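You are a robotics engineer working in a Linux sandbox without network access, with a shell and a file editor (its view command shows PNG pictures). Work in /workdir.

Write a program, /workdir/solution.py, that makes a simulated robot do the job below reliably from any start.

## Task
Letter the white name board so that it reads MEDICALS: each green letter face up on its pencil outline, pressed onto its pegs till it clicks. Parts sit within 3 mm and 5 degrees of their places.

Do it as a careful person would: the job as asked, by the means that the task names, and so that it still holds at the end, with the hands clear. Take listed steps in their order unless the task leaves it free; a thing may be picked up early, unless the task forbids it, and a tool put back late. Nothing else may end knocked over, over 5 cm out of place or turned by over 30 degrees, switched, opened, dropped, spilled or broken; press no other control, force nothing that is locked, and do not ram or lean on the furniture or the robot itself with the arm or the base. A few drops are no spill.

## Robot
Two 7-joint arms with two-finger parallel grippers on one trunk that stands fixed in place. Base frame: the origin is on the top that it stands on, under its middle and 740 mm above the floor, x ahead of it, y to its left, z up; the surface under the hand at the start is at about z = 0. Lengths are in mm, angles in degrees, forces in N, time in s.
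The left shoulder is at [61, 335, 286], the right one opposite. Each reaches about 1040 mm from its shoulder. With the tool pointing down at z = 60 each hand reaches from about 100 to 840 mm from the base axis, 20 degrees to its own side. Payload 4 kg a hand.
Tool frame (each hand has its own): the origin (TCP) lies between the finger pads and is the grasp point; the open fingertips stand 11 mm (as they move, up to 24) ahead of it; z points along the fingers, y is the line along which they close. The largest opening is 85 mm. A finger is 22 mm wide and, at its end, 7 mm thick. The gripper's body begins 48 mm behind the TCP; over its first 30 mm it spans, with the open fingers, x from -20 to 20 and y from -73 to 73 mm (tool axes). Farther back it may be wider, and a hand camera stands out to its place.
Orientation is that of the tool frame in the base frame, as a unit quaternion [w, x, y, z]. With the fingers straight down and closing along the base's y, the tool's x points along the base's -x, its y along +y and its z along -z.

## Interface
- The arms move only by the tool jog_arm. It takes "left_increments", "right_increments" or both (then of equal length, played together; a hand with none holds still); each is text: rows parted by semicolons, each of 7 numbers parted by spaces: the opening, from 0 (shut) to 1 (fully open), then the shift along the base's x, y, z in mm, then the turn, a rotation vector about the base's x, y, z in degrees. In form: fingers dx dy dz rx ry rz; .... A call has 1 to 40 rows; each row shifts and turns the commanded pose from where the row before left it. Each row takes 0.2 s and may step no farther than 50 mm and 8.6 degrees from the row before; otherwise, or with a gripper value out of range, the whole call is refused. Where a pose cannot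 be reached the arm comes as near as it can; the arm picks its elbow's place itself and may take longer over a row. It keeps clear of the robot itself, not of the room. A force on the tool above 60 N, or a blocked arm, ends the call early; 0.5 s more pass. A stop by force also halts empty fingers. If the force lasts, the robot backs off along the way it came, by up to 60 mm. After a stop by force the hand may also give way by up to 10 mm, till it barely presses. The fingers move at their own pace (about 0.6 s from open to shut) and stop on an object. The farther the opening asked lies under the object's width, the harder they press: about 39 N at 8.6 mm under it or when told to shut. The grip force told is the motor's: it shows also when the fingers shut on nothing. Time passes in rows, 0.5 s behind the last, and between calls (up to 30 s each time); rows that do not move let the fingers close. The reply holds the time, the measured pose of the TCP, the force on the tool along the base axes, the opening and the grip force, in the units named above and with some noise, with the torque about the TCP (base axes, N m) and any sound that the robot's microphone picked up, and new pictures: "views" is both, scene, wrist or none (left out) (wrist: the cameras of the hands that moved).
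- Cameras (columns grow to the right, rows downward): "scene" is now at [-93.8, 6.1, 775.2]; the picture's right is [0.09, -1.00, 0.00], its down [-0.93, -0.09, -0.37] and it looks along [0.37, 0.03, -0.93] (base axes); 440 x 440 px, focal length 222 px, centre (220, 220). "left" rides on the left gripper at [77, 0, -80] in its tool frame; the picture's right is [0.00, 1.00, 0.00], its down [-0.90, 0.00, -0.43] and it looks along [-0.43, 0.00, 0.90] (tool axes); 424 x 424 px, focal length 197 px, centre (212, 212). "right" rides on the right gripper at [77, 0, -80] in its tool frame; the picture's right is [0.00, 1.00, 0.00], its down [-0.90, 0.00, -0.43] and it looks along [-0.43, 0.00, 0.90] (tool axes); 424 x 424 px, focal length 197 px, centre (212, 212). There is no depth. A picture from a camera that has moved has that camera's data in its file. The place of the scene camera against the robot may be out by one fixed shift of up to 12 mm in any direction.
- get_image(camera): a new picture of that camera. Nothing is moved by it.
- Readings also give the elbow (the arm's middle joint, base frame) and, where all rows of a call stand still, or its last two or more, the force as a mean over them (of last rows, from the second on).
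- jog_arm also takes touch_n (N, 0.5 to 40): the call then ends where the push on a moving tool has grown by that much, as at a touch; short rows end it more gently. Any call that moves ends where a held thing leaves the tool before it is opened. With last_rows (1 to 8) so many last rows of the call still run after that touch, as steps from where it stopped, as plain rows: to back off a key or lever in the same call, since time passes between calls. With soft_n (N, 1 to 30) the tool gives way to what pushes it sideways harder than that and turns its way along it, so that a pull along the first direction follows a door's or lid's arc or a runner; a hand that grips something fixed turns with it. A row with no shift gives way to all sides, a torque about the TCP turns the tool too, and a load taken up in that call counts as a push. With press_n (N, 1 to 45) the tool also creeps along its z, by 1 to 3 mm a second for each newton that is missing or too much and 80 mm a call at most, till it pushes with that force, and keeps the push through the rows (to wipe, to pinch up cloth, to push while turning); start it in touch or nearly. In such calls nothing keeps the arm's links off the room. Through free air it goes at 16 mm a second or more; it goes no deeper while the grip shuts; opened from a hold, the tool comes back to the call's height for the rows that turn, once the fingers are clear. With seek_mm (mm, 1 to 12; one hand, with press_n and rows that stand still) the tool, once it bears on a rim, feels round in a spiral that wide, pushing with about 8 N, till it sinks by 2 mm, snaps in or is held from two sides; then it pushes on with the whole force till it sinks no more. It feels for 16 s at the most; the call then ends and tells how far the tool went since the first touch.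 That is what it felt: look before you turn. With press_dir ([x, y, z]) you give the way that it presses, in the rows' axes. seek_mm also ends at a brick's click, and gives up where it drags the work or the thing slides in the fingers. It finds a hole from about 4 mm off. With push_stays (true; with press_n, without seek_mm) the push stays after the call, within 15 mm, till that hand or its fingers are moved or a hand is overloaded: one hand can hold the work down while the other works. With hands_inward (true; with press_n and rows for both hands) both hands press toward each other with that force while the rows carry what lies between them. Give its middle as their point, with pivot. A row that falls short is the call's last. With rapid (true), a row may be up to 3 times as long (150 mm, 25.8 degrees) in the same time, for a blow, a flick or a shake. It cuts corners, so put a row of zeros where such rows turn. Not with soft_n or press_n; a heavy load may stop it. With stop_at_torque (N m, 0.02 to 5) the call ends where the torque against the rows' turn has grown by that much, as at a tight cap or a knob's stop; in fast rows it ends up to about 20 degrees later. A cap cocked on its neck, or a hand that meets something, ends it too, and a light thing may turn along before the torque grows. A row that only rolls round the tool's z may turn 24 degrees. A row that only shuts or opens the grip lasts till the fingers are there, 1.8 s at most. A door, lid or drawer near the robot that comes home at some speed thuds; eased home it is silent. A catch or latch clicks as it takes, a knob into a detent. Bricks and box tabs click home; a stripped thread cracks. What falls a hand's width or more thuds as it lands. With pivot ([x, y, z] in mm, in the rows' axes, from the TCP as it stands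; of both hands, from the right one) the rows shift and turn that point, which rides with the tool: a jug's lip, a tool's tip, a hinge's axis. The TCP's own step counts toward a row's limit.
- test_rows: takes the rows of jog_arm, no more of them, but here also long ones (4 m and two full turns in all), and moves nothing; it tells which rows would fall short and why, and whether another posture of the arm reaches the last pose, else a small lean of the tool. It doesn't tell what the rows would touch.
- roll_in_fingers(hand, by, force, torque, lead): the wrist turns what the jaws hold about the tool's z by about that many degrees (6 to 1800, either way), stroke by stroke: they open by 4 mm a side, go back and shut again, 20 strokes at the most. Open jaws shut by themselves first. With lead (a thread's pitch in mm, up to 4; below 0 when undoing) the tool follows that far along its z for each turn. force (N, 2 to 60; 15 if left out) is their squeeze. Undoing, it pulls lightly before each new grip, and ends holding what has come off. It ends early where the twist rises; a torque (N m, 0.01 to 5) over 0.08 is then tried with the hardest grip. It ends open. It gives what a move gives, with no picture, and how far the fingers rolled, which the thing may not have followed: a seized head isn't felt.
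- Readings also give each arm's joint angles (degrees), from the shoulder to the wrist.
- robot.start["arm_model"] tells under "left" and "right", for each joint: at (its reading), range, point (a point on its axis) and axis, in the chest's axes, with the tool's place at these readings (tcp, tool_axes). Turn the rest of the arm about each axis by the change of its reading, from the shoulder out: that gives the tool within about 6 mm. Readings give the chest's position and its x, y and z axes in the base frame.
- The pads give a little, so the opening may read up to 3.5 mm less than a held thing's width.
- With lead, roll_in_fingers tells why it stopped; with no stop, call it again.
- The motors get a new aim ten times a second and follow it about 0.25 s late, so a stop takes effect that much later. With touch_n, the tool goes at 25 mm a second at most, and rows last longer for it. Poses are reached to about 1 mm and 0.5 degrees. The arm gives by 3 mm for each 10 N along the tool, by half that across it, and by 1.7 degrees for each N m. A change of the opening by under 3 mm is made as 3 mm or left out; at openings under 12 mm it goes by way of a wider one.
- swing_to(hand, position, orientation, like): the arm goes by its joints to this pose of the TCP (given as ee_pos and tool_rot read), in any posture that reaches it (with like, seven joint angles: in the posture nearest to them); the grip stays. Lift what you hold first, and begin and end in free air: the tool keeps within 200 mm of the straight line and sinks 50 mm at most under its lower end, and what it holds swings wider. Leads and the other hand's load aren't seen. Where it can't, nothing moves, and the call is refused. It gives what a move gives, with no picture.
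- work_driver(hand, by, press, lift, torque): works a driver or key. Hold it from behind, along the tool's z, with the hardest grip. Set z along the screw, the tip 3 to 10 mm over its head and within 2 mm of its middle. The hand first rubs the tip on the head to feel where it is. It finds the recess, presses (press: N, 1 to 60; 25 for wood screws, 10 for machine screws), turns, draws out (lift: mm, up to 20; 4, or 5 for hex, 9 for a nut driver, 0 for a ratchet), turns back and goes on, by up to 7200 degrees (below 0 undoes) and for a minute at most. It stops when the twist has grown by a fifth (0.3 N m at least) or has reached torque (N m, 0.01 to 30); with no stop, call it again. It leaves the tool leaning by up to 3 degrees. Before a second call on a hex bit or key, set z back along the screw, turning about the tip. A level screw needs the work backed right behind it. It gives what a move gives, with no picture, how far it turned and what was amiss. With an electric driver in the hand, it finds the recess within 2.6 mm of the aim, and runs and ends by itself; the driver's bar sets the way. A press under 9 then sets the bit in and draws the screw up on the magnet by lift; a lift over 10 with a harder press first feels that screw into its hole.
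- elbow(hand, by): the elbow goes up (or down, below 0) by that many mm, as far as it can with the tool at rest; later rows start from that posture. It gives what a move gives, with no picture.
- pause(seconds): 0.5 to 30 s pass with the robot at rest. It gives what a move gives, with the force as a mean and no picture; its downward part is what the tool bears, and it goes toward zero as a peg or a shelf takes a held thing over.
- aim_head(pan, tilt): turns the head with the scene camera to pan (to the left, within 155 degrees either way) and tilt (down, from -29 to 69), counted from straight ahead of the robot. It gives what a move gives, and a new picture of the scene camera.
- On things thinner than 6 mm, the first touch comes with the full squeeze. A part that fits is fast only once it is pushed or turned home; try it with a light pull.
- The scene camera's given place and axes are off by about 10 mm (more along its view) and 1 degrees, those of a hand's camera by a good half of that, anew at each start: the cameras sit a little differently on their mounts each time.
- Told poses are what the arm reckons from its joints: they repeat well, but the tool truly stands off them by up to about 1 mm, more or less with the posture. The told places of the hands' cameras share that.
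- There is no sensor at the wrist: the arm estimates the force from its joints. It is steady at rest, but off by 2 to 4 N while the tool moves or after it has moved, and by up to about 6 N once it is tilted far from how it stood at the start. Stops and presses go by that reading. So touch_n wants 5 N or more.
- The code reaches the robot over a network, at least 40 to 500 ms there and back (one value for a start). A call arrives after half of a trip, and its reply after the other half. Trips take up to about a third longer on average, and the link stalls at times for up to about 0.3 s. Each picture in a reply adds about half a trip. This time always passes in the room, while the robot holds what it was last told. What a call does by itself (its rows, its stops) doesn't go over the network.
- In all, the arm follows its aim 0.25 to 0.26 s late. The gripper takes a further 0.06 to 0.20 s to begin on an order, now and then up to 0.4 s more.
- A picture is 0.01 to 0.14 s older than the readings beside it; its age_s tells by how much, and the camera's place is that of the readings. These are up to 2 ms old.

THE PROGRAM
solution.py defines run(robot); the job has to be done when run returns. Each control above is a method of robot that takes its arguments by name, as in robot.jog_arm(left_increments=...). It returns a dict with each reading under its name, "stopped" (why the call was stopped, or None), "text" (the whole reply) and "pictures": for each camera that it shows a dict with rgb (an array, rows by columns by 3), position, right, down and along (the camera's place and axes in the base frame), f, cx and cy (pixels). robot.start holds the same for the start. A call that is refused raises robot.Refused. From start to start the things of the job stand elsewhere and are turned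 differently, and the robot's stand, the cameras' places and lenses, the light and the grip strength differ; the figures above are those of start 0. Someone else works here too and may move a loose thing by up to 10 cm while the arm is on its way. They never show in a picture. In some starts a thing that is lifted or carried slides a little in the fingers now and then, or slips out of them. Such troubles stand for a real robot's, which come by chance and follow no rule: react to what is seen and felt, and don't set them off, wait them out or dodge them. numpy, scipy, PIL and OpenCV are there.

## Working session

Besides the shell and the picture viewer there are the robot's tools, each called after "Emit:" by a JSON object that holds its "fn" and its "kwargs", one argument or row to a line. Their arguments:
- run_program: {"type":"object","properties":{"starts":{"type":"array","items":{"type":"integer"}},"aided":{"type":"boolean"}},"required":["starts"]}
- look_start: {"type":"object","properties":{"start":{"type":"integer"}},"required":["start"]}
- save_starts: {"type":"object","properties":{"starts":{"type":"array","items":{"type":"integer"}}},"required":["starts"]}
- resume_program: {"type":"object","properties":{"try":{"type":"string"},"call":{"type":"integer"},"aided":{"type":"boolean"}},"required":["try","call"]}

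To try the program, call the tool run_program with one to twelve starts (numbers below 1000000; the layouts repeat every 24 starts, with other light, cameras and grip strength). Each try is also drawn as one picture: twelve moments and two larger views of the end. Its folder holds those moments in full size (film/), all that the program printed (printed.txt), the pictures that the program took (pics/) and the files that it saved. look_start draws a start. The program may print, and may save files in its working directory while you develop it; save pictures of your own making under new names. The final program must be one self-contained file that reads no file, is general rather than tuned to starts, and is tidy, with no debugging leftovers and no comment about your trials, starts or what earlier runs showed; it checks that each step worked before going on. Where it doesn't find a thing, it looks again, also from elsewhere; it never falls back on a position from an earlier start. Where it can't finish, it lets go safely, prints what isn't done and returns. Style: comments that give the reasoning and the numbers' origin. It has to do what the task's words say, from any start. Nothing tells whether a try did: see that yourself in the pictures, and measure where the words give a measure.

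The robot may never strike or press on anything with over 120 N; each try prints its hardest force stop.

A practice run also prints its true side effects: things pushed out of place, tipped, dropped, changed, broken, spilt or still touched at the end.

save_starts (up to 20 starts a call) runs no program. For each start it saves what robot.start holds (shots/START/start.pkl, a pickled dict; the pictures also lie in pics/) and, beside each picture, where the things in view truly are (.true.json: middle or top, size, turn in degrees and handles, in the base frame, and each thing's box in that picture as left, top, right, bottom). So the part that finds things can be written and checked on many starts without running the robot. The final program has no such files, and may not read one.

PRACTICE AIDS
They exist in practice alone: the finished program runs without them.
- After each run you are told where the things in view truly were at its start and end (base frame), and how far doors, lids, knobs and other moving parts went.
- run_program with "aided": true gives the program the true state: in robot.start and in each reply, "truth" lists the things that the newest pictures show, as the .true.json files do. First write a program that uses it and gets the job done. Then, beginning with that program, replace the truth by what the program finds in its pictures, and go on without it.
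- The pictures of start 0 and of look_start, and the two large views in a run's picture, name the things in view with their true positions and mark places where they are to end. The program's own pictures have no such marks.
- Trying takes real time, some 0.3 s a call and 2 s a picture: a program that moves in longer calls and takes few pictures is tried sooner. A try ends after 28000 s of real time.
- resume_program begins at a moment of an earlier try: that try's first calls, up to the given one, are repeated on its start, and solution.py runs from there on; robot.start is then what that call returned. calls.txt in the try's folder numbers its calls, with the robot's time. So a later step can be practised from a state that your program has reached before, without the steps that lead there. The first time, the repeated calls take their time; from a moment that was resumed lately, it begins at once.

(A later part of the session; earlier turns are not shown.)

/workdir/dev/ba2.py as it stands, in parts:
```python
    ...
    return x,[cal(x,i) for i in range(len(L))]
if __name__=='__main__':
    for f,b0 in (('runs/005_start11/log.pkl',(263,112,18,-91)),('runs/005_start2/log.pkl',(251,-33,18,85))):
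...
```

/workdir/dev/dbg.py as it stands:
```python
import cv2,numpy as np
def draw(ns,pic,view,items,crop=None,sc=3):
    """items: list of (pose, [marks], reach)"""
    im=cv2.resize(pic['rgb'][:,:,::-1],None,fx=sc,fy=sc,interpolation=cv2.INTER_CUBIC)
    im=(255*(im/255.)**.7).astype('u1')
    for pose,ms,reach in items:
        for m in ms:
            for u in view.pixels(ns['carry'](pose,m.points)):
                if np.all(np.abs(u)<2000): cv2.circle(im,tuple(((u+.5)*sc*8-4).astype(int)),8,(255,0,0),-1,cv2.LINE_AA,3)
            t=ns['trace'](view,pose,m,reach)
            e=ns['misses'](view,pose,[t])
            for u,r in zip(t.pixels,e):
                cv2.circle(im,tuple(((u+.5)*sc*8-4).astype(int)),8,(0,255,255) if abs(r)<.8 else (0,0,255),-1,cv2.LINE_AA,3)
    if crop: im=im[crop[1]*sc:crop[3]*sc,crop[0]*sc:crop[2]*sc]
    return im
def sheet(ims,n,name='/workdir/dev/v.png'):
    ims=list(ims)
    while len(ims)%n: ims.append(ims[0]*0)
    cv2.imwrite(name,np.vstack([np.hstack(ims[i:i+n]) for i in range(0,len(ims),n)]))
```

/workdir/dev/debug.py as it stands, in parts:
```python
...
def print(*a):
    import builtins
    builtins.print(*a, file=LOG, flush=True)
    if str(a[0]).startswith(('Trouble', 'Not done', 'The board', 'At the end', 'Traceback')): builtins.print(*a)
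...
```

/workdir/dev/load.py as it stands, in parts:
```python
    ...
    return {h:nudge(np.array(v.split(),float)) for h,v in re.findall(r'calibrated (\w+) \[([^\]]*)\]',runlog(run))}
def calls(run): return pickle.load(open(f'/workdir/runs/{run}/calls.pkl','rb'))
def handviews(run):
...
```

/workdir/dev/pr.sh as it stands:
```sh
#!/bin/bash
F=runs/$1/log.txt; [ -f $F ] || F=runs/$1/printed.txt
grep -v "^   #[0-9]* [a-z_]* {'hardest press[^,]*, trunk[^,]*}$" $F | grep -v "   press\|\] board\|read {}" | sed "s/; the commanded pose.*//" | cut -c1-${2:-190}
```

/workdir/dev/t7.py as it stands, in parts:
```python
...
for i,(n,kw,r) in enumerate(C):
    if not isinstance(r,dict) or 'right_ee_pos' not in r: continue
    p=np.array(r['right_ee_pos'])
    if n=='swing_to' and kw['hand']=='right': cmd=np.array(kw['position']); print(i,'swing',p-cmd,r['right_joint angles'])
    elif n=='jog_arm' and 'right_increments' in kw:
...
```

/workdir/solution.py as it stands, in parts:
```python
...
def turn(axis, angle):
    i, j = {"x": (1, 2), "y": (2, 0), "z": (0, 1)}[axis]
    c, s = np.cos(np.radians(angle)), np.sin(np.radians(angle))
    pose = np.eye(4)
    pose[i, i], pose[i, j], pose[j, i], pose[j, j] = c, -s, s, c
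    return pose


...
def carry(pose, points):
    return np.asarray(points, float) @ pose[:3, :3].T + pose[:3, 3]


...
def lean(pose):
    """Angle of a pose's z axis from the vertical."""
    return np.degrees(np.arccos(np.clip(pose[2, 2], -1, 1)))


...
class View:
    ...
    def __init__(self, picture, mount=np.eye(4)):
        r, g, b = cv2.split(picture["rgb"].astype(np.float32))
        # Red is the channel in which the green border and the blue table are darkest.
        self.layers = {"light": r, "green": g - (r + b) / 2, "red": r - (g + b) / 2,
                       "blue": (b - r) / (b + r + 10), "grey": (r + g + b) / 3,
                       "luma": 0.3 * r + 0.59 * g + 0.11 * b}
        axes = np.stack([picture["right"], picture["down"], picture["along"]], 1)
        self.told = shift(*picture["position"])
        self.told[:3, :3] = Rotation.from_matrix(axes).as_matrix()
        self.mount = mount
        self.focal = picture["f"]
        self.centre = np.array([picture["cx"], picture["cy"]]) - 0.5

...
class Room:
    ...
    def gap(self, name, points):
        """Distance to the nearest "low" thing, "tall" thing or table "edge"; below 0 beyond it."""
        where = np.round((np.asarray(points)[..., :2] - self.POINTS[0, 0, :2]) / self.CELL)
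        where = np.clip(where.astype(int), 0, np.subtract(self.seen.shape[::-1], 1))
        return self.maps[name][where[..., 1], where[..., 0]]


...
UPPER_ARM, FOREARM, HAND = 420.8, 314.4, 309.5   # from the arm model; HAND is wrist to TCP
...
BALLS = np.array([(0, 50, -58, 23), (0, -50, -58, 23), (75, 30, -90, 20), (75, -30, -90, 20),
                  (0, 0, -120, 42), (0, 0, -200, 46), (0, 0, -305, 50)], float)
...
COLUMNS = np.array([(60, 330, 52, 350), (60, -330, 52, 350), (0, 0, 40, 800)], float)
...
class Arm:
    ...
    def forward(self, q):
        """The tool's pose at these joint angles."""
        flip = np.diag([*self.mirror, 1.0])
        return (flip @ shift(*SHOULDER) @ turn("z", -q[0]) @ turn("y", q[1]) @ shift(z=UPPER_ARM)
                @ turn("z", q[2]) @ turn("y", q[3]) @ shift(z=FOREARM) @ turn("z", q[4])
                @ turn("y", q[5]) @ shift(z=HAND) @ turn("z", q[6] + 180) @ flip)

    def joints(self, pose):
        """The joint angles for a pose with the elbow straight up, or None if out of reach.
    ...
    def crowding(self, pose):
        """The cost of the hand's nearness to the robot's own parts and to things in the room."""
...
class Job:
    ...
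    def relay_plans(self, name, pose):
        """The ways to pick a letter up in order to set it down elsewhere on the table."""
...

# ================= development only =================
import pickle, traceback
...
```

```bash
cd /workdir; F='Trouble\|REFUSED\|#\|PLAN\|via\|POSTURE\|seek\|face'; dev/pr.sh 012_start25 | grep -B6 -A12 "Trouble" | cut -c1-170; echo ======; dev/pr.sh 012_start26 | grep -A14 "PLAN [EL]"| cut -c1-170; grep -B12 -A8 "touch E" runs/012_start26/log.txt | cut -c1-170
```

```text
[64 t158] read {'I': ([443.4, -174.7, 6.2], 90)}
[64 t158] hover I [-0.6  -1.34  0.    0.    0.   -1.03]
[66 t165] grip I 54.1 54
[67 t167] spot [ 600. -150.    0.] 0.0
[67 t167] via right inf 0.43 0.3 [  0. -24.   0. -20.   0.  44.   0.]
   #69 swing_to {'stopped': 'stopped (right hand): the held thing left the tool
Trouble: the right arm was stopped on its way
[71 t178] via right 10.13 0.11 0.3 [  0. -12.   0.   0.   0.  12.   0.]
[75 t189] section -0.07
[75 t189] side holes 0.19 0.64 283
[75 t189] read {'C': ([520.0, -190.0, 0.0], 0), 'I': ([522.4, -122.4, 6.2], 90)}
[75 t189] PLAN C right 0.17 Grip(x=2.5, y=0, heading=0, width=54, pressing=0) True tilt 0
[78 t194] section 0.14
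[78 t194] top holes -0.0
[78 t194] read {'C': ([520.3, -190.9, 0.0], 0), 'I': ([532.9, -124.3, 0.0], 0)}
[78 t194] hover C [ 0.24 -0.82  0.    0.    0.   -0.31]
[82 t205] section 4.39
[82 t205] top holes 0.0
[82 t205] read {'L': ([335.8, 377.2, 0.0], 0), 'S': ([443.0, 385.5, 0.0], 0)}
--
[216 t483] BOARD None
[218 t488] hand C 0.95 0.95 1.00 [ 0.74  0.08 -0.05  0.13 -0.89 -0.11]
[218 t488] miss C [   0.65   -1.02 -198.75   -0.84   -0.01    0.39]
[220 t498] BOARD None
[222 t503] hand C 0.93 0.95 1.00 [-1.24  0.03 -0.23  0.01 -3.97 -0.35]
[222 t503] miss C [   1.03    0.93 -198.83   -3.88    0.61    0.38]
Trouble: the C doesn't come to rest over its pegs
[224 t514] spot [425.  25.   0.] -19.999999999999986
[227 t520] hand C 1.00 0.97 0.96 [ 0.33  0.05  0.07  0.43 -0.41  0.34]
[230 t528] down [ 0.24 -0.54 -0.52  0.26 -0.1  -0.09]
[232 t532] PLAN C right 0.99 Grip(x=2.5, y=0, heading=0, width=54, pressing=0) True tilt 0
[235 t536] read {'C': ([426.1, 24.6, 0.0], 0)}
[235 t536] hover C [ 1.14 -0.35  0.    0.    0.   -0.28]
[237 t542] grip C 53.5 54
[240 t550] hand C 0.86 0.89 0.71 [-0.36 -0.67  0.88 -0.44 -0.13 -0.43]
[240 t550] miss C [ -0.84   1.01 -44.47  -0.27   0.41   0.67]
[242 t553] hand C 0.94 0.95 0.87 [-0.66  0.27 -0.44 -0.14  0.01  0.07]
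[242 t553] miss C [ 0.37  1.15  0.7  -0.13  0.07  0.11]
[244 t558] touch C [ 0.03  0.25  1.4   0.12 -0.23 -0.11] 4.8
======
[55 t136] PLAN E left 1.65 Grip(x=-2, y=0, heading=180, width=54, pressing=0) True tilt 0
[58 t141] read {'E': ([399.6, -119.2, 0.0], 0), 'M': ([531.0, -102.2, 0.0], 0)}
[58 t141] hover E [ 0.11 -1.59  0.    0.    0.    0.24]
[60 t148] grip E 53.9 54
[63 t160] hand E 0.91 0.97 1.00 [-0.04  0.71 -0.5  -0.08 -0.88 -0.37]
[63 t160] miss E [  0.71   1.69 -43.83   0.98  -0.14   0.21]
[65 t163] hand E 0.87 0.98 1.00 [ 0.03  0.23  0.24 -0.01  0.22  0.12]
[65 t163] miss E [-0.38  0.09  0.57 -0.29 -0.36  0.06]
[67 t169] touch E [ 0.18 -0.19  1.03 -0.12  0.14 -0.06] 1.3
   #73 jog_arm {'heard': 'snap'}
[77 t185] lies E 0.98 [ 0.15  0.55 -0.91 -0.02  0.01  0.06]
[77 t185] PLAN M left 1.67 Grip(x=0, y=0, heading=90, width=52, pressing=0) True tilt 0
[80 t190] section -2.79
[80 t190] side holes 0.0 -0.01 206
[80 t190] read {'M': ([531.3, -100.2, 0.0], 0)}
--
[145 t334] PLAN L left 1.65 Grip(x=-9, y=0, heading=180, width=54, pressing=0) True tilt -10
[148 t342] read {'L': ([279.6, 281.5, 0.0], 0)}
[148 t342] hover L [-0.32 -0.81  0.    0.    0.   -0.16]
[150 t349] grip L 53.9 54
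[153 t355] hand L 0.78 0.52 0.67 [ 0.04  0.73  0.54 -0.07 -0.69  0.34]
Trouble: the L can't be made out in the fingers
[154 t357] spot [425.  75.   0.] -260.0
[156 t360] hand L 0.94 0.93 1.00 [-1.27  0.51  0.28 -0.36  0.11  0.1 ]
[159 t368] down [ 0.41 -0.28  0.53 -0.07  0.06  0.01]
[161 t372] PLAN L left 0.4 Grip(x=-9, y=0, heading=180, width=54, pressing=0) True tilt 0
[164 t376] read {'L': ([425.3, 74.2, 0.0], 0)}
[164 t376] hover L [ 0.33 -0.76  0.    0.    0.   -0.19]
[166 t382] grip L 53.9 54
[169 t386] hand L 0.90 0.88 0.74 [-0.23  1.21 -0.07 -0.87 -0.65  0.09]
[169 t386] miss L [ -0.95  -0.64 -44.66   0.61  -0.77  -0.19]
[171 t390] hand L 0.95 0.97 0.96 [-1.01  0.4  -0.91 -0.11  0.6   0.1 ]
[171 t390] miss L [ 0.24 -1.38  0.86 -0.77 -0.16 -0.28]
[173 t396] touch L [-0.04  0.78  0.94  0.03 -0.05 -0.21] 1.6
   #177 jog_arm {'heard': 'snap'}
[181 t408] lies L 1.0 [ 0.13  0.13  0.04  0.01  0.   -0.42]
[188 t429] BOARD [ 5.67 -6.44 -2.15  0.76 -0.3   0.01]
[188 t429] calibrated right [-3.77  3.29  1.52 -0.28  0.51  0.66] [250.25 -31.47  18.     0.     0.    85.02] 0.30919408697630557
[188 t429] section -0.91
[188 t429] side holes 0.02 1.04 464
[55 t136] board [-0.06  0.14 -0.19 -0.03 -0.05 -0.01]
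[55 t136] lies C 0.98 [ 0.08 -0.1   0.21 -0.01 -0.   -0.14]
[55 t136] PLAN E left 1.65 Grip(x=-2, y=0, heading=180, width=54, pressing=0) True tilt 0
[58 t141] read {'E': ([399.6, -119.2, 0.0], 0), 'M': ([531.0, -102.2, 0.0], 0)}
[58 t141] hover E [ 0.11 -1.59  0.    0.    0.    0.24]
[60 t148] grip E 53.9 54
[63 t160] board [ 1.45  1.36 -0.15  0.11  0.02  0.02]
[63 t160] hand E 0.91 0.97 1.00 [-0.04  0.71 -0.5  -0.08 -0.88 -0.37]
[63 t160] miss E [  0.71   1.69 -43.83   0.98  -0.14   0.21]
[65 t163] board [ 0.28  0.05 -0.03  0.05  0.07 -0.03]
[65 t163] hand E 0.87 0.98 1.00 [ 0.03  0.23  0.24 -0.01  0.22  0.12]
[65 t163] miss E [-0.38  0.09  0.57 -0.29 -0.36  0.06]
[67 t169] touch E [ 0.18 -0.19  1.03 -0.12  0.14 -0.06] 1.3
[68 t171]    press -0.1 [-0.3, 2.0, 4.4] False
[69 t173]    press -0.2 [-0.9, 3.4, 8.3] False
[70 t174]    press -0.3 [-1.4, 4.6, 12.0] False
[71 t176]    press -0.4 [-1.8, 5.8, 15.7] False
[72 t178]    press -0.5 [-2.3, 7.1, 19.5] False
   #73 jog_arm {'heard': 'snap'}
[73 t180]    press -1.3 [-2.4, 8.2, 20.9] True
[77 t185] board [ 0.04 -0.62 -0.15  0.08  0.02  0.01]
```

```bash
cd /workdir; dev/pr.sh 012_start27 | grep -m2 -B12 -A8 "Trouble" | cut -c1-200; echo ======; dev/pr.sh 012_start28 | grep -m2 -B22 -A8 "Trouble" | cut -c1-200;  grep -B8 -A16 "touch E" runs/012_start28/log.txt | cut -c1-170
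```

```text
[82 t159] grip D 54.0 54
[85 t170] hand D 0.93 0.97 0.82 [ 0.69  1.72 -5.05 -0.08 -4.13  0.82]
[85 t170] miss D [  0.49   1.5  -39.26  -4.1   -0.59  -0.64]
[88 t172] hand D 0.98 0.99 1.00 [-0.39  0.2  -0.51 -0.81  0.26  0.68]
[88 t172] miss D [ 0.64  0.2   0.39 -0.01  0.8  -0.83]
[90 t176] touch D [ 0.06 -0.3   4.81 -0.11 -0.11 -0.  ] 0.7
   #91 jog_arm {'the right tool went since the first touch': [1.2, 1.7, -0.6]}
[91 t193] seek D [ 1.06  1.4  -0.09  0.71 -0.42 -0.73] 4.7 t: 193.3
   #94 jog_arm {'heard': 'snap'}
[98 t202] lies D 0.98 [ 0.06 -0.19  0.02 -0.04  0.01  0.46]
[98 t202] PLAN I right 3.02 Grip(x=0, y=0, heading=0, width=54, pressing=inf) False tilt 60
   #99 swing_to {'stopped': 'stopped (right hand): the arm was blocked (forearm on something outside)
Trouble: the right arm was stopped on its way
[99 t206] PLAN I right 3.02 Grip(x=0, y=0, heading=0, width=54, pressing=inf) False tilt 60
   #100 swing_to {'stopped': 'stopped (right hand): the arm was blocked (forearm on something outside)
Trouble: the right arm was stopped on its way
[100 t207] PLAN I right 3.02 Grip(x=0, y=0, heading=0, width=54, pressing=inf) False tilt 60
   #101 swing_to {'stopped': 'stopped (right hand): the arm was blocked (forearm on something outside)
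Trouble: the right arm was stopped on its way
[101 t208] PLAN I right 3.02 Grip(x=0, y=0, heading=0, width=54, pressing=inf) False tilt 60
   #102 swing_to {'stopped': 'stopped (right hand): the arm was blocked (forearm on something outside)
Trouble: the right arm was stopped on its way
[102 t210] PLAN I right 3.02 Grip(x=0, y=0, heading=0, width=54, pressing=inf) False tilt 60
   #103 swing_to {'stopped': 'stopped (right hand): the arm was blocked (forearm on something outside)
======
[154 t353] touch D [0.09 0.1  1.13 0.11 0.05 0.17] -0.8
   #158 jog_arm {'heard': 'snap'}
[162 t365] lies D 0.97 [ 0.18 -0.04  0.13  0.09 -0.01  0.21]
[162 t365] PLAN S left 0.71 Grip(x=0, y=0, heading=0, width=54, pressing=0) True tilt 0
[165 t374] read {'S': ([405.5, 315.3, 0.0], 0)}
[165 t374] hover S [-0.   -0.38  0.    0.    0.    0.05]
[167 t381] grip S 53.5 54
[170 t389] hand S 0.97 0.97 0.98 [-0.45  1.37 -0.23  0.04 -0.44  0.1 ]
[170 t389] miss S [ -1.22  -0.96 -43.2    0.25  -0.34  -0.33]
[172 t392] hand S 0.97 0.96 1.00 [ 0.08 -0.41 -0.22 -0.23  0.06  0.02]
[172 t392] miss S [ 0.43  0.08  0.78  0.14 -0.05 -0.01]
[174 t398] touch S [-0.23 -0.18  0.82 -0.14  0.05  0.01] 3.7
   #178 jog_arm {'heard': 'snap'}
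[182 t409] lies S 1.0 [ 0.06 -0.   -0.17 -0.   -0.    0.09]
[182 t409] PLAN L right 8.61 Grip(x=-9, y=0, heading=0, width=54, pressing=0) False tilt -10
[183 t414] via right 1.67 0.0 0.63 [0. 0. 0. 0. 0. 0. 0.]
   REFUSED swing_to it found no way there; nothing moved [154.68694374172594, 345.2066613258765, 96.9511330660979]
[185 t418] via right 0.0 0.0 0.63 [0. 0. 0. 0. 0. 0. 0.]
   REFUSED swing_to it found no way there; nothing moved [154.68694374172594, 345.2066613258765, 96.9511330660979]
[187 t420] via right 0.0 0.01 0.63 [0. 0. 0. 0. 0. 0. 0.]
   REFUSED swing_to it found no way there; nothing moved [154.68694374172594, 345.2066613258765, 96.9511330660979]
[189 t422] via right 0.01 0.12 0.63 [0. 0. 0. 0. 0. 0. 0.]
Trouble: the right arm found no way
[190 t424] PLAN L right 8.01 Grip(x=-9, y=0, heading=0, width=54, pressing=0) False tilt -10
   REFUSED swing_to it found no way there; nothing moved [154.68694374172594, 345.2066613258765, 96.9511330660979]
[191 t424] via right 0.12 0.13 0.63 [-20.   0.   0.   0.   0.   0.   0.]
   REFUSED swing_to it found no way there; nothing moved [404.951356986714, 252.21601602975045, 113.05279742443378]
   REFUSED swing_to it found no way there; nothing moved [154.68694374172594, 345.2066613258765, 96.9511330660979]
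[193 t424] via right 0.12 0.13 0.63 [-20.   0.   0.   0.   0.   0.   0.]
   REFUSED swing_to it found no way there; nothing moved [154.68694374172594, 345.2066613258765, 96.9511330660979]
[195 t428] via right 0.0 0.0 0.63 [0. 0. 0. 0. 0. 0. 0.]
   REFUSED swing_to it found no way there; nothing moved [154.68694374172594, 345.2066613258765, 96.9511330660979]
[197 t430] via right 0.0 0.09 0.63 [0. 0. 0. 0. 0. 0. 0.]
Trouble: the right arm found no way
[198 t432] PLAN L right 8.01 Grip(x=-9, y=0, heading=0, width=54, pressing=0) False tilt -10
   REFUSED swing_to it found no way there; nothing moved [154.68694374172594, 345.2066613258765, 96.9511330660979]
[199 t432] via right 0.09 0.13 0.63 [-20.   0.   0.   0.   0.   0.   0.]
   REFUSED swing_to it found no way there; nothing moved [154.68694374172594, 345.2066613258765, 96.9511330660979]
[201 t435] via right 0.0 0.0 0.63 [0. 0. 0. 0. 0. 0. 0.]
   REFUSED swing_to it found no way there; nothing moved [154.68694374172594, 345.2066613258765, 96.9511330660979]
[203 t437] via right 0.0 0.09 0.63 [0. 0. 0. 0. 0. 0. 0.]
   REFUSED swing_to it found no way there; nothing moved [154.68694374172594, 345.2066613258765, 96.9511330660979]
[37 t95] hover E [ 0.    0.2   0.    0.    0.   -0.23]
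[39 t102] grip E 54.0 54
[42 t110] board [-0.31  0.2   0.09 -0.02 -0.07 -0.02]
[42 t110] hand E 0.96 0.98 1.00 [ 0.12 -0.41 -0.12  0.11 -1.04 -0.14]
[42 t110] miss E [ -0.29   0.45 -43.5   -0.99  -0.04   0.13]
[44 t114] board [-0.12 -0.14  0.21  0.03  0.08  0.  ]
[44 t114] hand E 0.90 0.98 1.00 [-0.41  0.28 -0.53 -0.31  0.53  0.17]
[44 t114] miss E [ 0.17  0.16  0.98  0.59  0.51 -0.04]
[46 t119] touch E [ 0.03  0.14  0.82 -0.17  0.04  0.04] 1.8
[47 t120]    press -0.1 [0.9, -2.9, 5.3] False
[48 t122]    press -0.2 [0.4, -4.3, 9.4] False
[49 t124]    press -0.3 [0.0, -5.5, 13.1] False
[50 t125]    press -0.4 [-0.4, -6.7, 17.1] False
[51 t127]    press -0.5 [-0.5, -7.3, 19.2] False
   #52 jog_arm {'heard': 'snap'}
[52 t128]    press -1.1 [-1.0, -8.6, 23.1] True
[56 t134] board [-0.01  0.2   0.03 -0.    0.05 -0.02]
[56 t134] lies E 0.97 [-0.01 -0.48 -0.62  0.05  0.   -0.01]
[56 t134] PLAN M right 0.94 Grip(x=0, y=0, heading=90, width=52, pressing=0) True tilt 0
[59 t140] section -1.62
[59 t140] side holes 0.47 0.96 239
[59 t140] read {'M': ([496.6, -153.2, 0.0], 0)}
[59 t140] hover M [ 0.04 -0.14  0.    0.    0.   -0.01]
[61 t146] grip M 52.1 52
[64 t157] board [-0.78  0.08  0.24 -0.11  0.    0.02]
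```

```bash
cd /workdir; dev/pr.sh 012_start25 | sed -n '/PLAN C/,$p' | tail -42 | head -22| cut -c1-170; echo; dev/pr.sh 012_start33 | grep -B6 -A3 "Trouble" | cut -c1-170; echo;  dev/pr.sh 012_start32 | grep -B6 -A5 "Trouble" | cut -c1-170; python3 - <<'EOF'
exec(open('dev/load.py').read())
for run in ('012_start26','012_start28','012_start25'):
    last=None
    for i,(n,kw,r) in enumerate(calls(run)):
        for t in (r.get('truth') or []) if isinstance(r,dict) else []:
            if t['name']=='letter e':
                k=(t['centre'],t['tilt'],t['foot_top_z'],t['yaw'])
                if k!=last: print(run,i,k)
                last=k
EOF
```

```text
[194 t443] touch I [ 0.   -0.22  2.09 -0.1  -0.05 -0.14] -0.1
   #198 jog_arm {'heard': 'snap'}
[202 t455] lies I 1.0 [-0.01  0.09  0.01  0.    0.   -0.32]
[202 t455] PLAN C right 1.18 Grip(x=2.5, y=0, heading=0, width=54, pressing=0) True tilt 0
[206 t466] read {'C': ([520.4, -190.7, 0.0], 0)}
[206 t466] hover C [ 1.58 -0.27  0.    0.    0.   -0.55]
[208 t473] grip C 53.5 54
[211 t478] hand C 0.86 0.93 0.72 [-2.22 -0.51 -1.09 -0.37 -7.33 -0.98]
[211 t478] miss C [  0.89   5.61 -43.32  -7.29   0.93   0.69]
[214 t482] hand C 0.90 0.93 0.84 [-2.02  0.18 -0.24  0.23 -3.49 -0.44]
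[214 t482] miss C [-0.07  3.44  0.28 -3.48  0.14  0.51]
[216 t483] BOARD None
[218 t488] hand C 0.95 0.95 1.00 [ 0.74  0.08 -0.05  0.13 -0.89 -0.11]
[218 t488] miss C [   0.65   -1.02 -198.75   -0.84   -0.01    0.39]
[220 t498] BOARD None
[222 t503] hand C 0.93 0.95 1.00 [-1.24  0.03 -0.23  0.01 -3.97 -0.35]
[222 t503] miss C [   1.03    0.93 -198.83   -3.88    0.61    0.38]
Trouble: the C doesn't come to rest over its pegs
[224 t514] spot [425.  25.   0.] -19.999999999999986
[227 t520] hand C 1.00 0.97 0.96 [ 0.33  0.05  0.07  0.43 -0.41  0.34]
[230 t528] down [ 0.24 -0.54 -0.52  0.26 -0.1  -0.09]
[232 t532] PLAN C right 0.99 Grip(x=2.5, y=0, heading=0, width=54, pressing=0) True tilt 0

[142 t286] section 0.9
[142 t286] top holes -0.08
[142 t286] read {'I': ([550.1, 100.2, 0.0], 0)}
[142 t286] hover I [0.12 0.15 0.   0.   0.   0.62]
[144 t292] grip I 54.1 54
[147 t297] hand I 0.65 0.69 0.54 [-0.19  0.65  2.76 -0.16 -0.03 -0.1 ]
Trouble: the I can't be made out in the fingers
[148 t299] spot [400.   0.   0.] 0.0
[150 t303] hand I 1.00 0.99 1.00 [ 0.86  0.31  3.21 -0.24 -0.41 -0.05]
[153 t310] down [ 0.02 -0.21  0.85 -0.12 -0.29 -0.28]
--
[180 t355] section 0.79
[180 t355] top holes 0.03
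[180 t355] read {'I': ([399.6, -0.0, 0.0], 0)}
[180 t355] hover I [-0.44 -0.04  0.    0.    0.   -0.39]
[182 t361] grip I 54.1 54
[185 t366] hand I 0.59 0.63 0.51 [-0.26  0.26  4.39  0.19  0.51  0.72]
Trouble: the I can't be made out in the fingers
[186 t368] spot [400.   0.   0.] 0.0
   #187 swing_to {'stopped': 'stopped (left hand): the held thing left the tool
Trouble: the left arm was stopped on its way
[191 t378] section 0.56
[191 t378] top holes 0.01
[191 t378] read {'I': ([370.0, -4.7, 0.0], 0)}

[36 t81] lies A 0.99 [-0.05 -0.09  0.22  0.    0.02 -0.04]
[36 t81] PLAN S left 0.75 Grip(x=0, y=0, heading=0, width=54, pressing=0) True tilt 0
[39 t88] read {'S': ([769.6, 443.0, 0.0], 0)}
[39 t88] hover S [-0.09 -0.56  0.    0.    0.   -0.04]
[41 t94] grip S 53.2 54
   #43 swing_to {'stopped': 'stopped (left hand): the held thing left the tool
Trouble: the left arm was stopped on its way
[47 t107] lies M 0.0 [0. 0. 0. 0. 0. 0.]
[47 t107] lies E 0.0 [0. 0. 0. 0. 0. 0.]
[47 t107] lies D 0.0 [0. 0. 0. 0. 0. 0.]
[47 t107] lies I 0.02 [ 0.56  0.33  0.03 -0.    0.   -0.15]
[47 t107] lies C 0.0 [0. 0. 0. 0. 0. 0.]
--
[106 t219] lies I 1.0 [-0.23 -0.14 -0.05 -0.01 -0.   -0.35]
[106 t219] PLAN D left 0.01 Grip(x=-7, y=0, heading=180, width=54, pressing=0) True tilt 0
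[109 t224] read {'D': ([734.7, 285.8, 0.0], 0)}
[109 t224] hover D [-0.25 -0.05  0.    0.    0.   -0.28]
[111 t231] grip D 54.0 54
[114 t235] hand D 0.25 0.09 0.77 [-29.41  -1.37 -12.37   2.95  -1.2    3.75]
Trouble: the D can't be made out in the fingers
[115 t237] spot [500. 700.   0.] -200.0
[117 t242] hand D 0.16 0.01 1.00 [-3.89 -0.97 -5.76  0.03  0.15  0.43]
[120 t248] down [ 0.12  0.19  3.95 -0.02 -0.11  0.19]
[122 t252] PLAN D left 0.4 Grip(x=-7, y=0, heading=180, width=54, pressing=0) True tilt 0
[125 t254] read {'D': ([508.0, 696.2, 0.0], 0)}
--
[146 t290] PLAN E left 0.61 Grip(x=-2, y=0, heading=180, width=54, pressing=0) True tilt 0
[149 t300] read {'C': ([588.3, 126.1, 0.0], 0), 'E': ([706.2, 165.2, 0.0], 0)}
[149 t300] hover E [-0.9  -0.03  0.    0.    0.    0.08]
[151 t306] grip E 54.0 54
   #153 swing_to {'stopped': 'stopped (left hand): the held thing left the tool
   POSTURE [-12.1  56.3   0.1  55.   -0.1  68.7 -49.4] [-26.28  54.33   0.    59.4   -0.    66.27  -3.9 ]
Trouble: the left arm was stopped on its way
[157 t320] read {'E': ([692.6, 445.2, 0.0], 0), 'L': ([807.6, 569.3, 0.0], 0)}
[157 t320] PLAN C left 0.21 Grip(x=2.5, y=0, heading=180, width=54, pressing=0) True tilt 0
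[160 t328] read {'C': ([587.9, 125.6, 0.0], 0)}
[160 t328] hover C [-0.4  -0.42  0.    0.    0.   -0.24]
[162 t334] grip C 53.7 54
--
   #229 jog_arm {'heard': 'snap'}
[233 t470] lies L 0.99 [-0.03 -0.21  0.02 -0.    0.01  0.11]
[233 t470] PLAN M left 7.17 Grip(x=18, y=0, heading=180, width=54, pressing=2) False tilt 54
[236 t477] hover M [0.54 0.06 0.   0.   0.   0.14]
[238 t484] grip M 54.0 54
   #239 jog_arm {'stopped': 'stopped in row 6 (left hand): the held thing left the tool
Trouble: the M slipped out of the fingers
   POSTURE [-24.1  55.7  -0.4  73.4 -12.5   0.7  12.7] [-23.66  55.7    0.    73.14  -0.     1.16   0.  ]
[243 t494] read {'M': ([926.6, 696.7, 0.0], 0)}
[243 t494] PLAN M left 8.93 Grip(x=np.float64(0.004166666666666868), y=np.float64(-0.004166666666666868), heading=225, width=np.float64(71.59927564034584), pressing=inf) 
[243 t494] via left 8.62 0.06 0.3 [ 0. -6.  0.  0.  0.  6.  0.]
[247 t503] hover M [-0.18  0.41  0.    0.    0.   -0.07]
012_start26 0 ([400.0, -118.0, 8.0], 0, [0.0, 16.0], -93.0)
012_start26 61 ([400.0, -119.0, 80.0], 0, [72.0, 88.0], -93.0)
012_start26 62 ([260.0, -147.0, 80.0], 0, [72.0, 88.0], 85.0)
012_start26 64 ([261.0, -145.0, 36.0], 1, [27.0, 44.0], 85.0)
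012_start26 66 ([261.0, -145.0, 36.0], 0, [27.0, 44.0], 85.0)
012_start26 67 ([261.0, -145.0, 27.0], 0, [19.0, 36.0], 85.0)
012_start26 68 ([261.0, -146.0, 27.0], 0, [19.0, 35.0], 85.0)
012_start26 73 ([261.0, -145.0, 26.0], 0, [18.0, 34.0], 85.0)
012_start26 93 ([261.0, -146.0, 26.0], 0, [18.0, 34.0], 85.0)
012_start26 98 ([261.0, -143.0, 28.0], 1, [19.0, 36.0], 85.0)
012_start26 99 ([261.0, -144.0, 27.0], 0, [19.0, 35.0], 85.0)
012_start26 121 ([262.0, -144.0, 27.0], 0, [19.0, 35.0], 85.0)
012_start26 173 ([261.0, -144.0, 27.0], 0, [19.0, 35.0], 85.0)
012_start28 0 ([363.0, -183.0, 8.0], 0, [0.0, 16.0], 113.0)
012_start28 39 ([362.0, -183.0, 8.0], 0, [0.0, 16.0], 113.0)
012_start28 40 ([362.0, -183.0, 80.0], 0, [71.0, 88.0], 113.0)
012_start28 41 ([209.0, 131.0, 79.0], 0, [71.0, 87.0], -93.0)
012_start28 43 ([209.0, 131.0, 36.0], 1, [27.0, 44.0], -93.0)
012_start28 45 ([209.0, 131.0, 37.0], 1, [28.0, 45.0], -93.0)
012_start28 46 ([209.0, 131.0, 27.0], 1, [19.0, 36.0], -93.0)
012_start28 48 ([209.0, 131.0, 27.0], 1, [19.0, 35.0], -93.0)
012_start28 52 ([209.0, 131.0, 26.0], 0, [18.0, 34.0], -93.0)
012_start28 74 ([209.0, 128.0, 28.0], 1, [19.0, 36.0], -93.0)
012_start28 75 ([209.0, 128.0, 27.0], 0, [19.0, 35.0], -92.0)
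012_start25 0 ([421.0, 13.0, 8.0], 0, [0.0, 16.0], -88.0)
012_start25 38 ([422.0, 13.0, 8.0], 0, [0.0, 16.0], -87.0)
012_start25 39 ([422.0, 14.0, 79.0], 0, [71.0, 87.0], -87.0)
012_start25 40 ([276.0, -52.0, 80.0], 0, [72.0, 88.0], 83.0)
012_start25 41 ([276.0, -52.0, 80.0], 0, [72.0, 88.0], 84.0)
012_start25 42 ([275.0, -53.0, 36.0], 1, [27.0, 44.0], 83.0)
012_start25 43 ([274.0, -53.0, 36.0], 1, [27.0, 44.0], 83.0)
012_start25 45 ([275.0, -53.0, 27.0], 1, [19.0, 36.0], 83.0)
012_start25 48 ([275.0, -53.0, 27.0], 1, [19.0, 35.0], 83.0)
012_start25 50 ([275.0, -53.0, 26.0], 0, [18.0, 34.0], 83.0)
012_start25 146 ([275.0, -52.0, 26.0], 0, [18.0, 34.0], 83.0)
012_start25 247 ([276.0, -52.0, 26.0], 0, [18.0, 34.0], 83.0)
```

```bash
cd /workdir; grep -A32 "PLAN M" runs/012_start26/log.txt | cut -c1-200; grep -A32 "PLAN M" runs/012_start28/log.txt | cut -c1-200; python3 - <<'EOF'
exec(open('dev/load.py').read())
for run,a,b in (('012_start26',86,102),('012_start28',68,78)):
    C=calls(run)
    for i in range(a,b):
        n,kw,r=C[i]; h='left' if 'left_increments' in kw else 'right'
        T={t['name']:t for t in r.get('truth') or []}
        print(i,n,str(kw.get(h+'_increments',''))[:40],r.get(h+'_ee_pos'),r.get(h+'_contact_force'),r.get(h+'_grip_width'),r.get('heard'),[(T[k]['centre'],T[k]['tilt']) for k in ('letter m','letter e','name board') if k in T])
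EOF
tail -5 runs/012_start26/printed.txt
```

```text
[77 t185] PLAN M left 1.67 Grip(x=0, y=0, heading=90, width=52, pressing=0) True tilt 0
[80 t190] section -2.79
[80 t190] side holes 0.0 -0.01 206
[80 t190] read {'M': ([531.3, -100.2, 0.0], 0)}
[80 t190] hover M [0.35 1.95 0.   0.   0.   0.02]
[82 t197] grip M 51.9 52
[85 t204] board [ 0.2  -1.07  0.43  0.13  0.03  0.06]
[85 t204] hand M 0.92 0.97 0.94 [-1.12  0.83  0.78  0.06 -0.5  -0.28]
[85 t204] miss M [ -0.25  -0.07 -44.93   0.03  -0.35   0.44]
[87 t208] board [ 0.35  0.16  0.2   0.07 -0.06  0.  ]
[87 t208] hand M 0.89 0.97 1.00 [-0.14 -0.22 -0.93  0.05  0.19  0.11]
[87 t208] miss M [ 0.29 -0.12  1.16 -0.05  0.21 -0.12]
[89 t213] touch M [-0.39 -0.18  1.24  0.05 -0.21  0.12] 1.7
[90 t215]    press -0.1 [-0.1, 2.2, 4.7] False
[91 t217]    press -0.2 [-0.6, 3.4, 8.1] False
[92 t218]    press -0.3 [-1.1, 4.8, 11.6] False
[93 t220]    press -0.4 [-1.5, 6.1, 15.0] False
[94 t222]    press -0.4 [-1.9, 7.4, 18.4] False
[95 t224]    press -0.5 [-2.1, 8.2, 20.1] False
   #96 jog_arm {'heard': 'snap'}
[96 t225]    press -1.3 [-2.1, 9.4, 22.6] True
   #98 jog_arm {'heard': 'pop'}
[100 t231] board [0.17 1.81 0.27 0.16 0.02 0.07]
[100 t231] lies M 0.92 [ 0.12 -0.11  0.06 -0.01  0.01  0.03]
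[103 t240] read {'L': ([279.9, 282.3, 0.0], 0), 'D': ([412.0, 359.0, 0.0], 0)}
[103 t240] PLAN D left 1.22 Grip(x=-7, y=0, heading=0, width=54, pressing=0) True tilt 0
[106 t245] read {'S': ([486.2, 268.6, 0.0], 0), 'D': ([411.5, 359.6, 0.0], 0)}
[106 t245] hover D [-0.48  0.54  0.    0.    0.    0.29]
[108 t252] grip D 53.9 54
[111 t264] board [-1.94 -0.19 -0.36  0.01 -0.02 -0.05]
[111 t264] hand D 0.89 0.94 0.74 [-0.88 -0.1   0.28 -0.11 -0.32 -0.4 ]
[111 t264] miss D [ -2.11   0.73 -44.41  -0.29   0.28   0.47]
[113 t267] board [ 0.1  -0.05 -0.17  0.04 -0.1  -0.  ]
[56 t134] PLAN M right 0.94 Grip(x=0, y=0, heading=90, width=52, pressing=0) True tilt 0
[59 t140] section -1.62
[59 t140] side holes 0.47 0.96 239
[59 t140] read {'M': ([496.6, -153.2, 0.0], 0)}
[59 t140] hover M [ 0.04 -0.14  0.    0.    0.   -0.01]
[61 t146] grip M 52.1 52
[64 t157] board [-0.78  0.08  0.24 -0.11  0.    0.02]
[64 t157] hand M 0.88 0.95 0.95 [ 0.25 -0.47  0.71 -0.03 -0.35 -0.  ]
[64 t157] miss M [ -0.7    0.58 -44.49   0.05   0.46   0.12]
[66 t160] board [ 0.1  -0.24 -0.09  0.04 -0.03  0.02]
[66 t160] hand M 0.86 0.96 1.00 [ 0.03  0.   -0.35 -0.26 -0.01 -0.03]
[66 t160] miss M [-0.   -0.63  0.57  0.45 -0.15  0.06]
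[68 t165] touch M [ 0.1   0.53  1.33  0.12  0.02 -0.07] 5.6
[69 t167]    press -0.1 [0.1, -5.7, 9.1] False
[70 t169]    press -0.2 [-0.2, -7.1, 12.9] False
[71 t170]    press -0.3 [-0.5, -8.5, 16.4] False
   #72 jog_arm {'heard': 'snap'}
[72 t172]    press -1.3 [-1.1, -10.4, 18.7] True
   #74 jog_arm {'heard': 'pop'}
[76 t177] board [-0.08 -2.74  0.09 -0.02  0.09  0.08]
[76 t177] lies M 0.93 [-0.01  0.07  0.17  0.01 -0.05 -0.07]
[76 t177] PLAN I right 1.15 Grip(x=0, y=0, heading=0, width=54, pressing=inf) False tilt 60
[79 t185] section -2.07
[79 t185] side holes 0.06 0.87 169
[79 t185] read {'C': ([385.9, -295.9, 0.0], 0), 'I': ([464.6, -235.8, 6.2], 90)}
[79 t185] hover I [ 0.56  1.7   0.    0.    0.   -0.33]
[81 t191] grip I 54.0 54
[82 t193] spot [ 575. -250.    0.] -19.999999999999986
[82 t193] via right 57.37 0.3 0.37 [  0. -24.   0.   0.   0.  24.   0.]
[85 t201] hand I 0.99 0.99 1.00 [ 0.29 -0.45  0.86  0.12 -0.83 -0.4 ]
[88 t208] down [ 0.1  -0.12  0.86 -0.19 -0.55  0.16]
[90 t212] PLAN I right 0.03 Grip(x=0, y=0, heading=0, width=54, pressing=0) True tilt 0
[90 t212] via right 31.19 0.21 0.3 [  0. -24.   0.  20.   0.   4.   0.]
86 jog_arm 0.000 -0.094 -0.023 -4.972 0.016 -0.053  [255.8, -202.8, 50.7] [-0.4, 0.6, 0.2] 51.9 None [([256.0, -203.0, 35.0], 1), ([261.0, -145.0, 26.0], 0), ([251.0, -33.0, 13.0], 0)]
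87 get_image  None None None None [([256.0, -203.0, 35.0], 1), ([261.0, -145.0, 26.0], 0), ([251.0, -33.0, 13.0], 0)]
88 jog_arm 0.000 0.248 -0.047 0.884 0.004 0.101 -0. [255.9, -202.8, 51.6] [0.1, 0.3, 0.0] 51.9 None [([256.0, -203.0, 36.0], 1), ([261.0, -145.0, 26.0], 0), ([251.0, -33.0, 13.0], 0)]
89 jog_arm 0.000 0.000 0.000 -1.000 -0.000 -0.000 0 [255.7, -203.1, 43.1] [0.3, 1.0, 1.7] 51.9 None [([256.0, -203.0, 27.0], 0), ([261.0, -145.0, 26.0], 0), ([251.0, -33.0, 13.0], 0)]
90 jog_arm 0.000 0.000 0.000 -1.000 0.000 0.000 0.0 [255.7, -203.2, 43.0] [-0.1, 2.2, 4.7] 51.9 None [([256.0, -204.0, 27.0], 0), ([261.0, -145.0, 26.0], 0), ([251.0, -33.0, 13.0], 0)]
91 jog_arm 0.000 0.000 0.000 -1.000 0.000 0.000 0.0 [255.7, -203.2, 42.9] [-0.6, 3.4, 8.1] 51.9 None [([256.0, -204.0, 27.0], 0), ([261.0, -145.0, 26.0], 0), ([251.0, -33.0, 13.0], 0)]
92 jog_arm 0.000 0.000 0.000 -1.000 0.000 0.000 0.0 [255.8, -203.3, 42.8] [-1.1, 4.8, 11.6] 51.9 None [([256.0, -204.0, 27.0], 0), ([261.0, -145.0, 26.0], 0), ([251.0, -33.0, 13.0], 0)]
93 jog_arm 0.000 0.000 0.000 -1.000 0.000 0.000 0.0 [255.9, -203.3, 42.7] [-1.5, 6.1, 15.0] 51.9 None [([256.0, -204.0, 27.0], 0), ([261.0, -146.0, 26.0], 0), ([251.0, -33.0, 13.0], 0)]
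94 jog_arm 0.000 0.000 0.000 -1.000 0.000 0.000 0.0 [256.0, -203.4, 42.7] [-1.9, 7.4, 18.4] 51.9 None [([256.0, -204.0, 27.0], 0), ([261.0, -146.0, 26.0], 0), ([251.0, -33.0, 13.0], 0)]
95 jog_arm 0.000 0.000 0.000 -1.000 0.000 0.000 0.0 [256.2, -203.5, 42.6] [-2.1, 8.2, 20.1] 51.9 None [([256.0, -204.0, 27.0], 0), ([261.0, -146.0, 26.0], 0), ([251.0, -33.0, 13.0], 0)]
96 jog_arm 0.000 0.000 0.000 -1.000 0.000 0.000 0.0 [256.2, -203.3, 41.8] [-2.1, 9.4, 22.6] 51.9 snap [([256.0, -204.0, 26.0], 0), ([261.0, -146.0, 26.0], 0), ([251.0, -33.0, 13.0], 0)]
97 jog_arm 0.000 0.167 -0.067 4.233 0.002 0.038 0.0 [256.2, -203.3, 41.8] [0.9, 0.6, 1.0] 51.9 None [([256.0, -204.0, 26.0], 0), ([261.0, -146.0, 26.0], 0), ([251.0, -33.0, 13.0], 0)]
98 jog_arm 0.681 0.000 0.000 0.000 0.000 0.000 0.00 [256.1, -203.6, 41.9] [-0.6, -0.4, -0.4] 57.6 pop [([256.0, -201.0, 26.0], 0), ([261.0, -143.0, 28.0], 1), ([251.0, -31.0, 13.0], 0)]
99 jog_arm 0.681 -0.025 -0.075 13.300 0.000 0.000 0 [256.4, -203.9, 95.0] [0.5, 0.3, 0.8] 58.1 None [([256.0, -201.0, 26.0], 0), ([261.0, -144.0, 27.0], 0), ([251.0, -31.0, 13.0], 0)]
100 get_image  None None None None [([256.0, -201.0, 26.0], 0), ([261.0, -144.0, 27.0], 0), ([251.0, -31.0, 13.0], 0)]
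101 swing_to  [420.3, -329.7, 469.8] [0.5, 0.6, -1.0] 85.1 None [([256.0, -201.0, 26.0], 0), ([261.0, -144.0, 27.0], 0), ([251.0, -31.0, 13.0], 0)]
68 jog_arm 0.000 0.000 0.000 -1.000 -0.000 -0.000 0 [211.4, 189.5, 42.7] [0.6, -4.5, 5.6] 52.1 None [([212.0, 190.0, 27.0], 1), ([209.0, 131.0, 26.0], 0), ([223.0, 19.0, 13.0], 0)]
69 jog_arm 0.000 0.000 0.000 -1.000 0.000 0.000 0.0 [211.5, 189.5, 42.6] [0.1, -5.7, 9.1] 52.1 None [([212.0, 190.0, 27.0], 1), ([209.0, 131.0, 26.0], 0), ([223.0, 19.0, 13.0], 0)]
70 jog_arm 0.000 0.000 0.000 -1.000 0.000 0.000 0.0 [211.5, 189.5, 42.5] [-0.2, -7.1, 12.9] 52.1 None [([212.0, 190.0, 27.0], 1), ([209.0, 131.0, 26.0], 0), ([223.0, 19.0, 13.0], 0)]
71 jog_arm 0.000 0.000 0.000 -1.000 0.000 0.000 0.0 [211.6, 189.6, 42.4] [-0.5, -8.5, 16.4] 52.1 None [([212.0, 190.0, 27.0], 1), ([209.0, 131.0, 26.0], 0), ([223.0, 19.0, 13.0], 0)]
72 jog_arm 0.000 0.000 0.000 -1.000 0.000 0.000 0.0 [211.8, 189.3, 41.4] [-1.1, -10.4, 18.7] 52.1 snap [([212.0, 189.0, 26.0], 0), ([209.0, 131.0, 26.0], 0), ([223.0, 20.0, 13.0], 0)]
73 jog_arm 0.000 0.168 0.112 3.343 0.001 0.007 -0.0 [211.9, 189.3, 41.4] [0.8, -3.1, 0.3] 52.1 None [([212.0, 189.0, 26.0], 0), ([209.0, 131.0, 26.0], 0), ([223.0, 20.0, 13.0], 0)]
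74 jog_arm 0.684 0.000 0.000 0.000 0.000 0.000 0.00 [211.7, 189.2, 41.4] [-0.8, -2.5, -0.7] 58.1 pop [([212.0, 186.0, 26.0], 0), ([209.0, 128.0, 28.0], 1), ([223.0, 16.0, 13.0], 0)]
75 jog_arm 0.684 -0.025 -0.025 13.400 -0.029 0.001  [211.9, 189.5, 95.1] [-0.8, -2.4, 0.2] 58.1 None [([212.0, 186.0, 26.0], 0), ([209.0, 128.0, 27.0], 0), ([223.0, 17.0, 13.0], 0)]
76 get_image  None None None None [([212.0, 186.0, 26.0], 0), ([209.0, 128.0, 27.0], 0), ([223.0, 17.0, 13.0], 0)]
77 swing_to  [458.5, -258.8, 96.6] [-1.4, -0.4, 0.7] 58.1 None [([212.0, 186.0, 26.0], 0), ([209.0, 128.0, 27.0], 0), ([223.0, 17.0, 13.0], 0)]
Trouble: the L can't be made out in the fingers
The board reads MEDICALS.
```

```bash
cd /workdir; cat > dev/replay.py <<'EOF'
"""replay(run, upto) -> (namespace, job): runs the run's own solution.py on its recorded replies till call upto."""
import pickle,sys,builtins,numpy as np
class Stop(BaseException): pass
class Refused(Exception): pass
def replay(run,upto,src=None):
    C=pickle.load(open(f'/workdir/runs/{run}/calls.pkl','rb'))
    class R:
        start=C[0][2]; i=0
        def __getattr__(s,name):
            def call(**kw):
                R.i+=1
                if R.i>=upto: raise Stop()
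                n,k,r=C[R.i]
                assert n==name,(R.i,n,name)
                if isinstance(r,str): raise Refused(r)
                return r
            return call
    R.Refused=Refused
    text=open(src or f'/workdir/runs/{run}/solution.py').read().split('# ================= development only')[0]
    ns={'log':lambda *a:None,'print':lambda *a:None}
    exec(compile(text,'sol','exec'),ns)
    jobs=[]; J=ns['Job']; init=J.__init__
    def i2(s,r): init(s,r); jobs.append(s)
    J.__init__=i2
    try: ns['run'](R())
    except Stop: pass
    return ns,jobs[0],C
EOF
cat > dev/t19.py <<'EOF'
exec(open('dev/load.py').read())
from replay import replay
def mapimg(job):
    r=job.room; im=np.zeros(r.seen.shape+(3,),'u1')
    im[r.maps['edge']>0]=(60,60,60); im[r.maps['low']>0]=(200,120,60); im[(r.maps['tall']<0)]+=np.array((0,0,120),'u1')
    im=cv2.resize(im,None,fx=4,fy=4,interpolation=cv2.INTER_NEAREST)
    px=lambda p:(int((p[0]+205)*.4),int((p[1]+1005)*.4))
    for x in range(0,1200,200): cv2.line(im,px((x,-1000)),px((x,1200)),(90,90,90),1)
    for y in range(-800,1200,200): cv2.line(im,px((-200,y)),px((1300,y)),(90,90,90),1)
    for c in COLUMNS: cv2.circle(im,px(c),int(c[2]*.4),(255,255,255),1)
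    for p in job.loose.values(): cv2.circle(im,px(p[:2,3]),10,(0,255,0),1)
    return np.ascontiguousarray(im.transpose(1,0,2)[::-1,::-1])
if __name__=='__main__':
    ns,job,C=replay('012_start27',99)
    arm=job.arms[1]
    for i in (99,100,110):
        r=C[i][2]; q=np.array(r['right_joint angles']); P=arm.forward(q)
        print(q,r['right_ee_pos'],r['right_elbow'],'wrist',carry(P,(0,0,-HAND)),C[i][1]['position'],np.array(C[i][1]['like']))
    P=arm.forward(np.array(C[99][1]['like'])); c=carry(P,BALLS[:,:3]); print(c,job.room.gap('edge',c),job.room.gap('tall',c))
    a=mapimg(job)
    ns,job,C=replay('012_start28',183)
    sheet([a,mapimg(job)],2)
    for p in sorted(job.relay_plans('L',job.loose['L']),key=lambda p:p.cost)[:12]:
        t=job.loose['L']@p.hold
        print(round(p.cost,1),p.arm.hand,p.grip.heading,round(90-lean(p.hold@turn('y',90))),p.arm.joints(t),round(p.arm.crowding(t),1))
    for p in sorted([p for p in job.relay_plans('L',job.loose['L']) if p.arm.hand=='left'],key=lambda p:p.cost)[:6]:
        t=job.loose['L']@p.hold
        print(round(p.cost,1),p.arm.hand,p.grip.heading,round(90-lean(p.hold@turn('y',90))),p.arm.joints(t),round(p.arm.crowding(t),1))
EOF
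python3 dev/t19.py
```

```text
[ 21.   67.5  -0.1  37.1   4.3 104.    9.7] [576.2, -153.4, 96.7] [425.1, -195.1, 447.0] wrist [706.87 -81.34 367.78] [586.912545688731, -178.8435643247784, 96.85] [ 18.33  69.47   0.    33.16   4.3  107.08   8.41]
[ 21.   67.5  -0.1  37.1   4.1 104.3   9.5] [574.5, -153.3, 97.3] [425.1, -195.1, 447.0] wrist [706.87 -81.34 367.78] [586.912545688731, -178.8435643247784, 96.85] [ 18.33  69.47   0.    33.16   4.3  107.08   8.41]
[ 20.3  66.8   0.   38.7   3.7 105.5   9.4] [563.9, -162.7, 102.9] [425.0, -201.0, 452.0] wrist [706.9  -90.71 367.75] [586.912545688731, -178.8435643247784, 96.85] [ 18.33  69.47   0.    33.16   4.3  107.08   8.41]
[[ 635.21 -210.6   147.08]
 [ 590.49 -121.15  147.08]
 [ 698.67 -156.5   137.29]
 [ 671.84 -102.84  137.29]
 [ 640.58 -152.01  200.77]
 [ 676.36 -134.12  270.06]
 [ 723.31 -110.64  360.99]] [110.   165.91  50.    90.   110.    73.94  40.  ] [110. 160.  50.  80. 110.  70.  30.]
8.6 right 0 -10 [ 77.91  72.     0.    33.93  -9.27  78.44 -63.07] 0.3
8.9 right 345 -10 [ 77.49  68.94   0.    41.06 -10.35  72.06 -76.48] 0.3
9.2 right 345 -20 [ 73.16  72.23   0.    35.87 -19.8   77.84 -70.3 ] 0.0
9.8 right 0 -20 [ 74.07  80.3    0.    17.05 -17.5   92.41 -60.67] 0.0
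10.0 right 345 -30 [ 69.25  77.42   0.    27.98 -28.42  85.53 -66.59] 0.0
10.4 right 30 -10 [ 78.71  80.59   0.    14.3   -5.88  93.2  -35.99] 0.3
11.5 right 165 32 [ 68.52  78.75   0.    25.91 -30.08  87.32 113.77] 0.9
inf left 0 0 None inf
inf left 0 10 None inf
inf left 0 20 None inf
inf left 0 -10 [-10.38  35.1    0.   161.99   3.15  -7.11  -5.34] 0.3
inf left 0 -20 [-10.98  35.55   0.   152.03  -2.63  12.42   1.01] 0.0
inf left 0 0 None inf
inf left 0 10 None inf
inf left 0 20 None inf
inf left 0 -10 [-10.38  35.1    0.   161.99   3.15  -7.11  -5.34] 0.3
inf left 0 -20 [-10.98  35.55   0.   152.03  -2.63  12.42   1.01] 0.0
inf left 0 -30 [-11.3   40.06   0.   143.1   -1.47  26.84   0.16] 0.0
```

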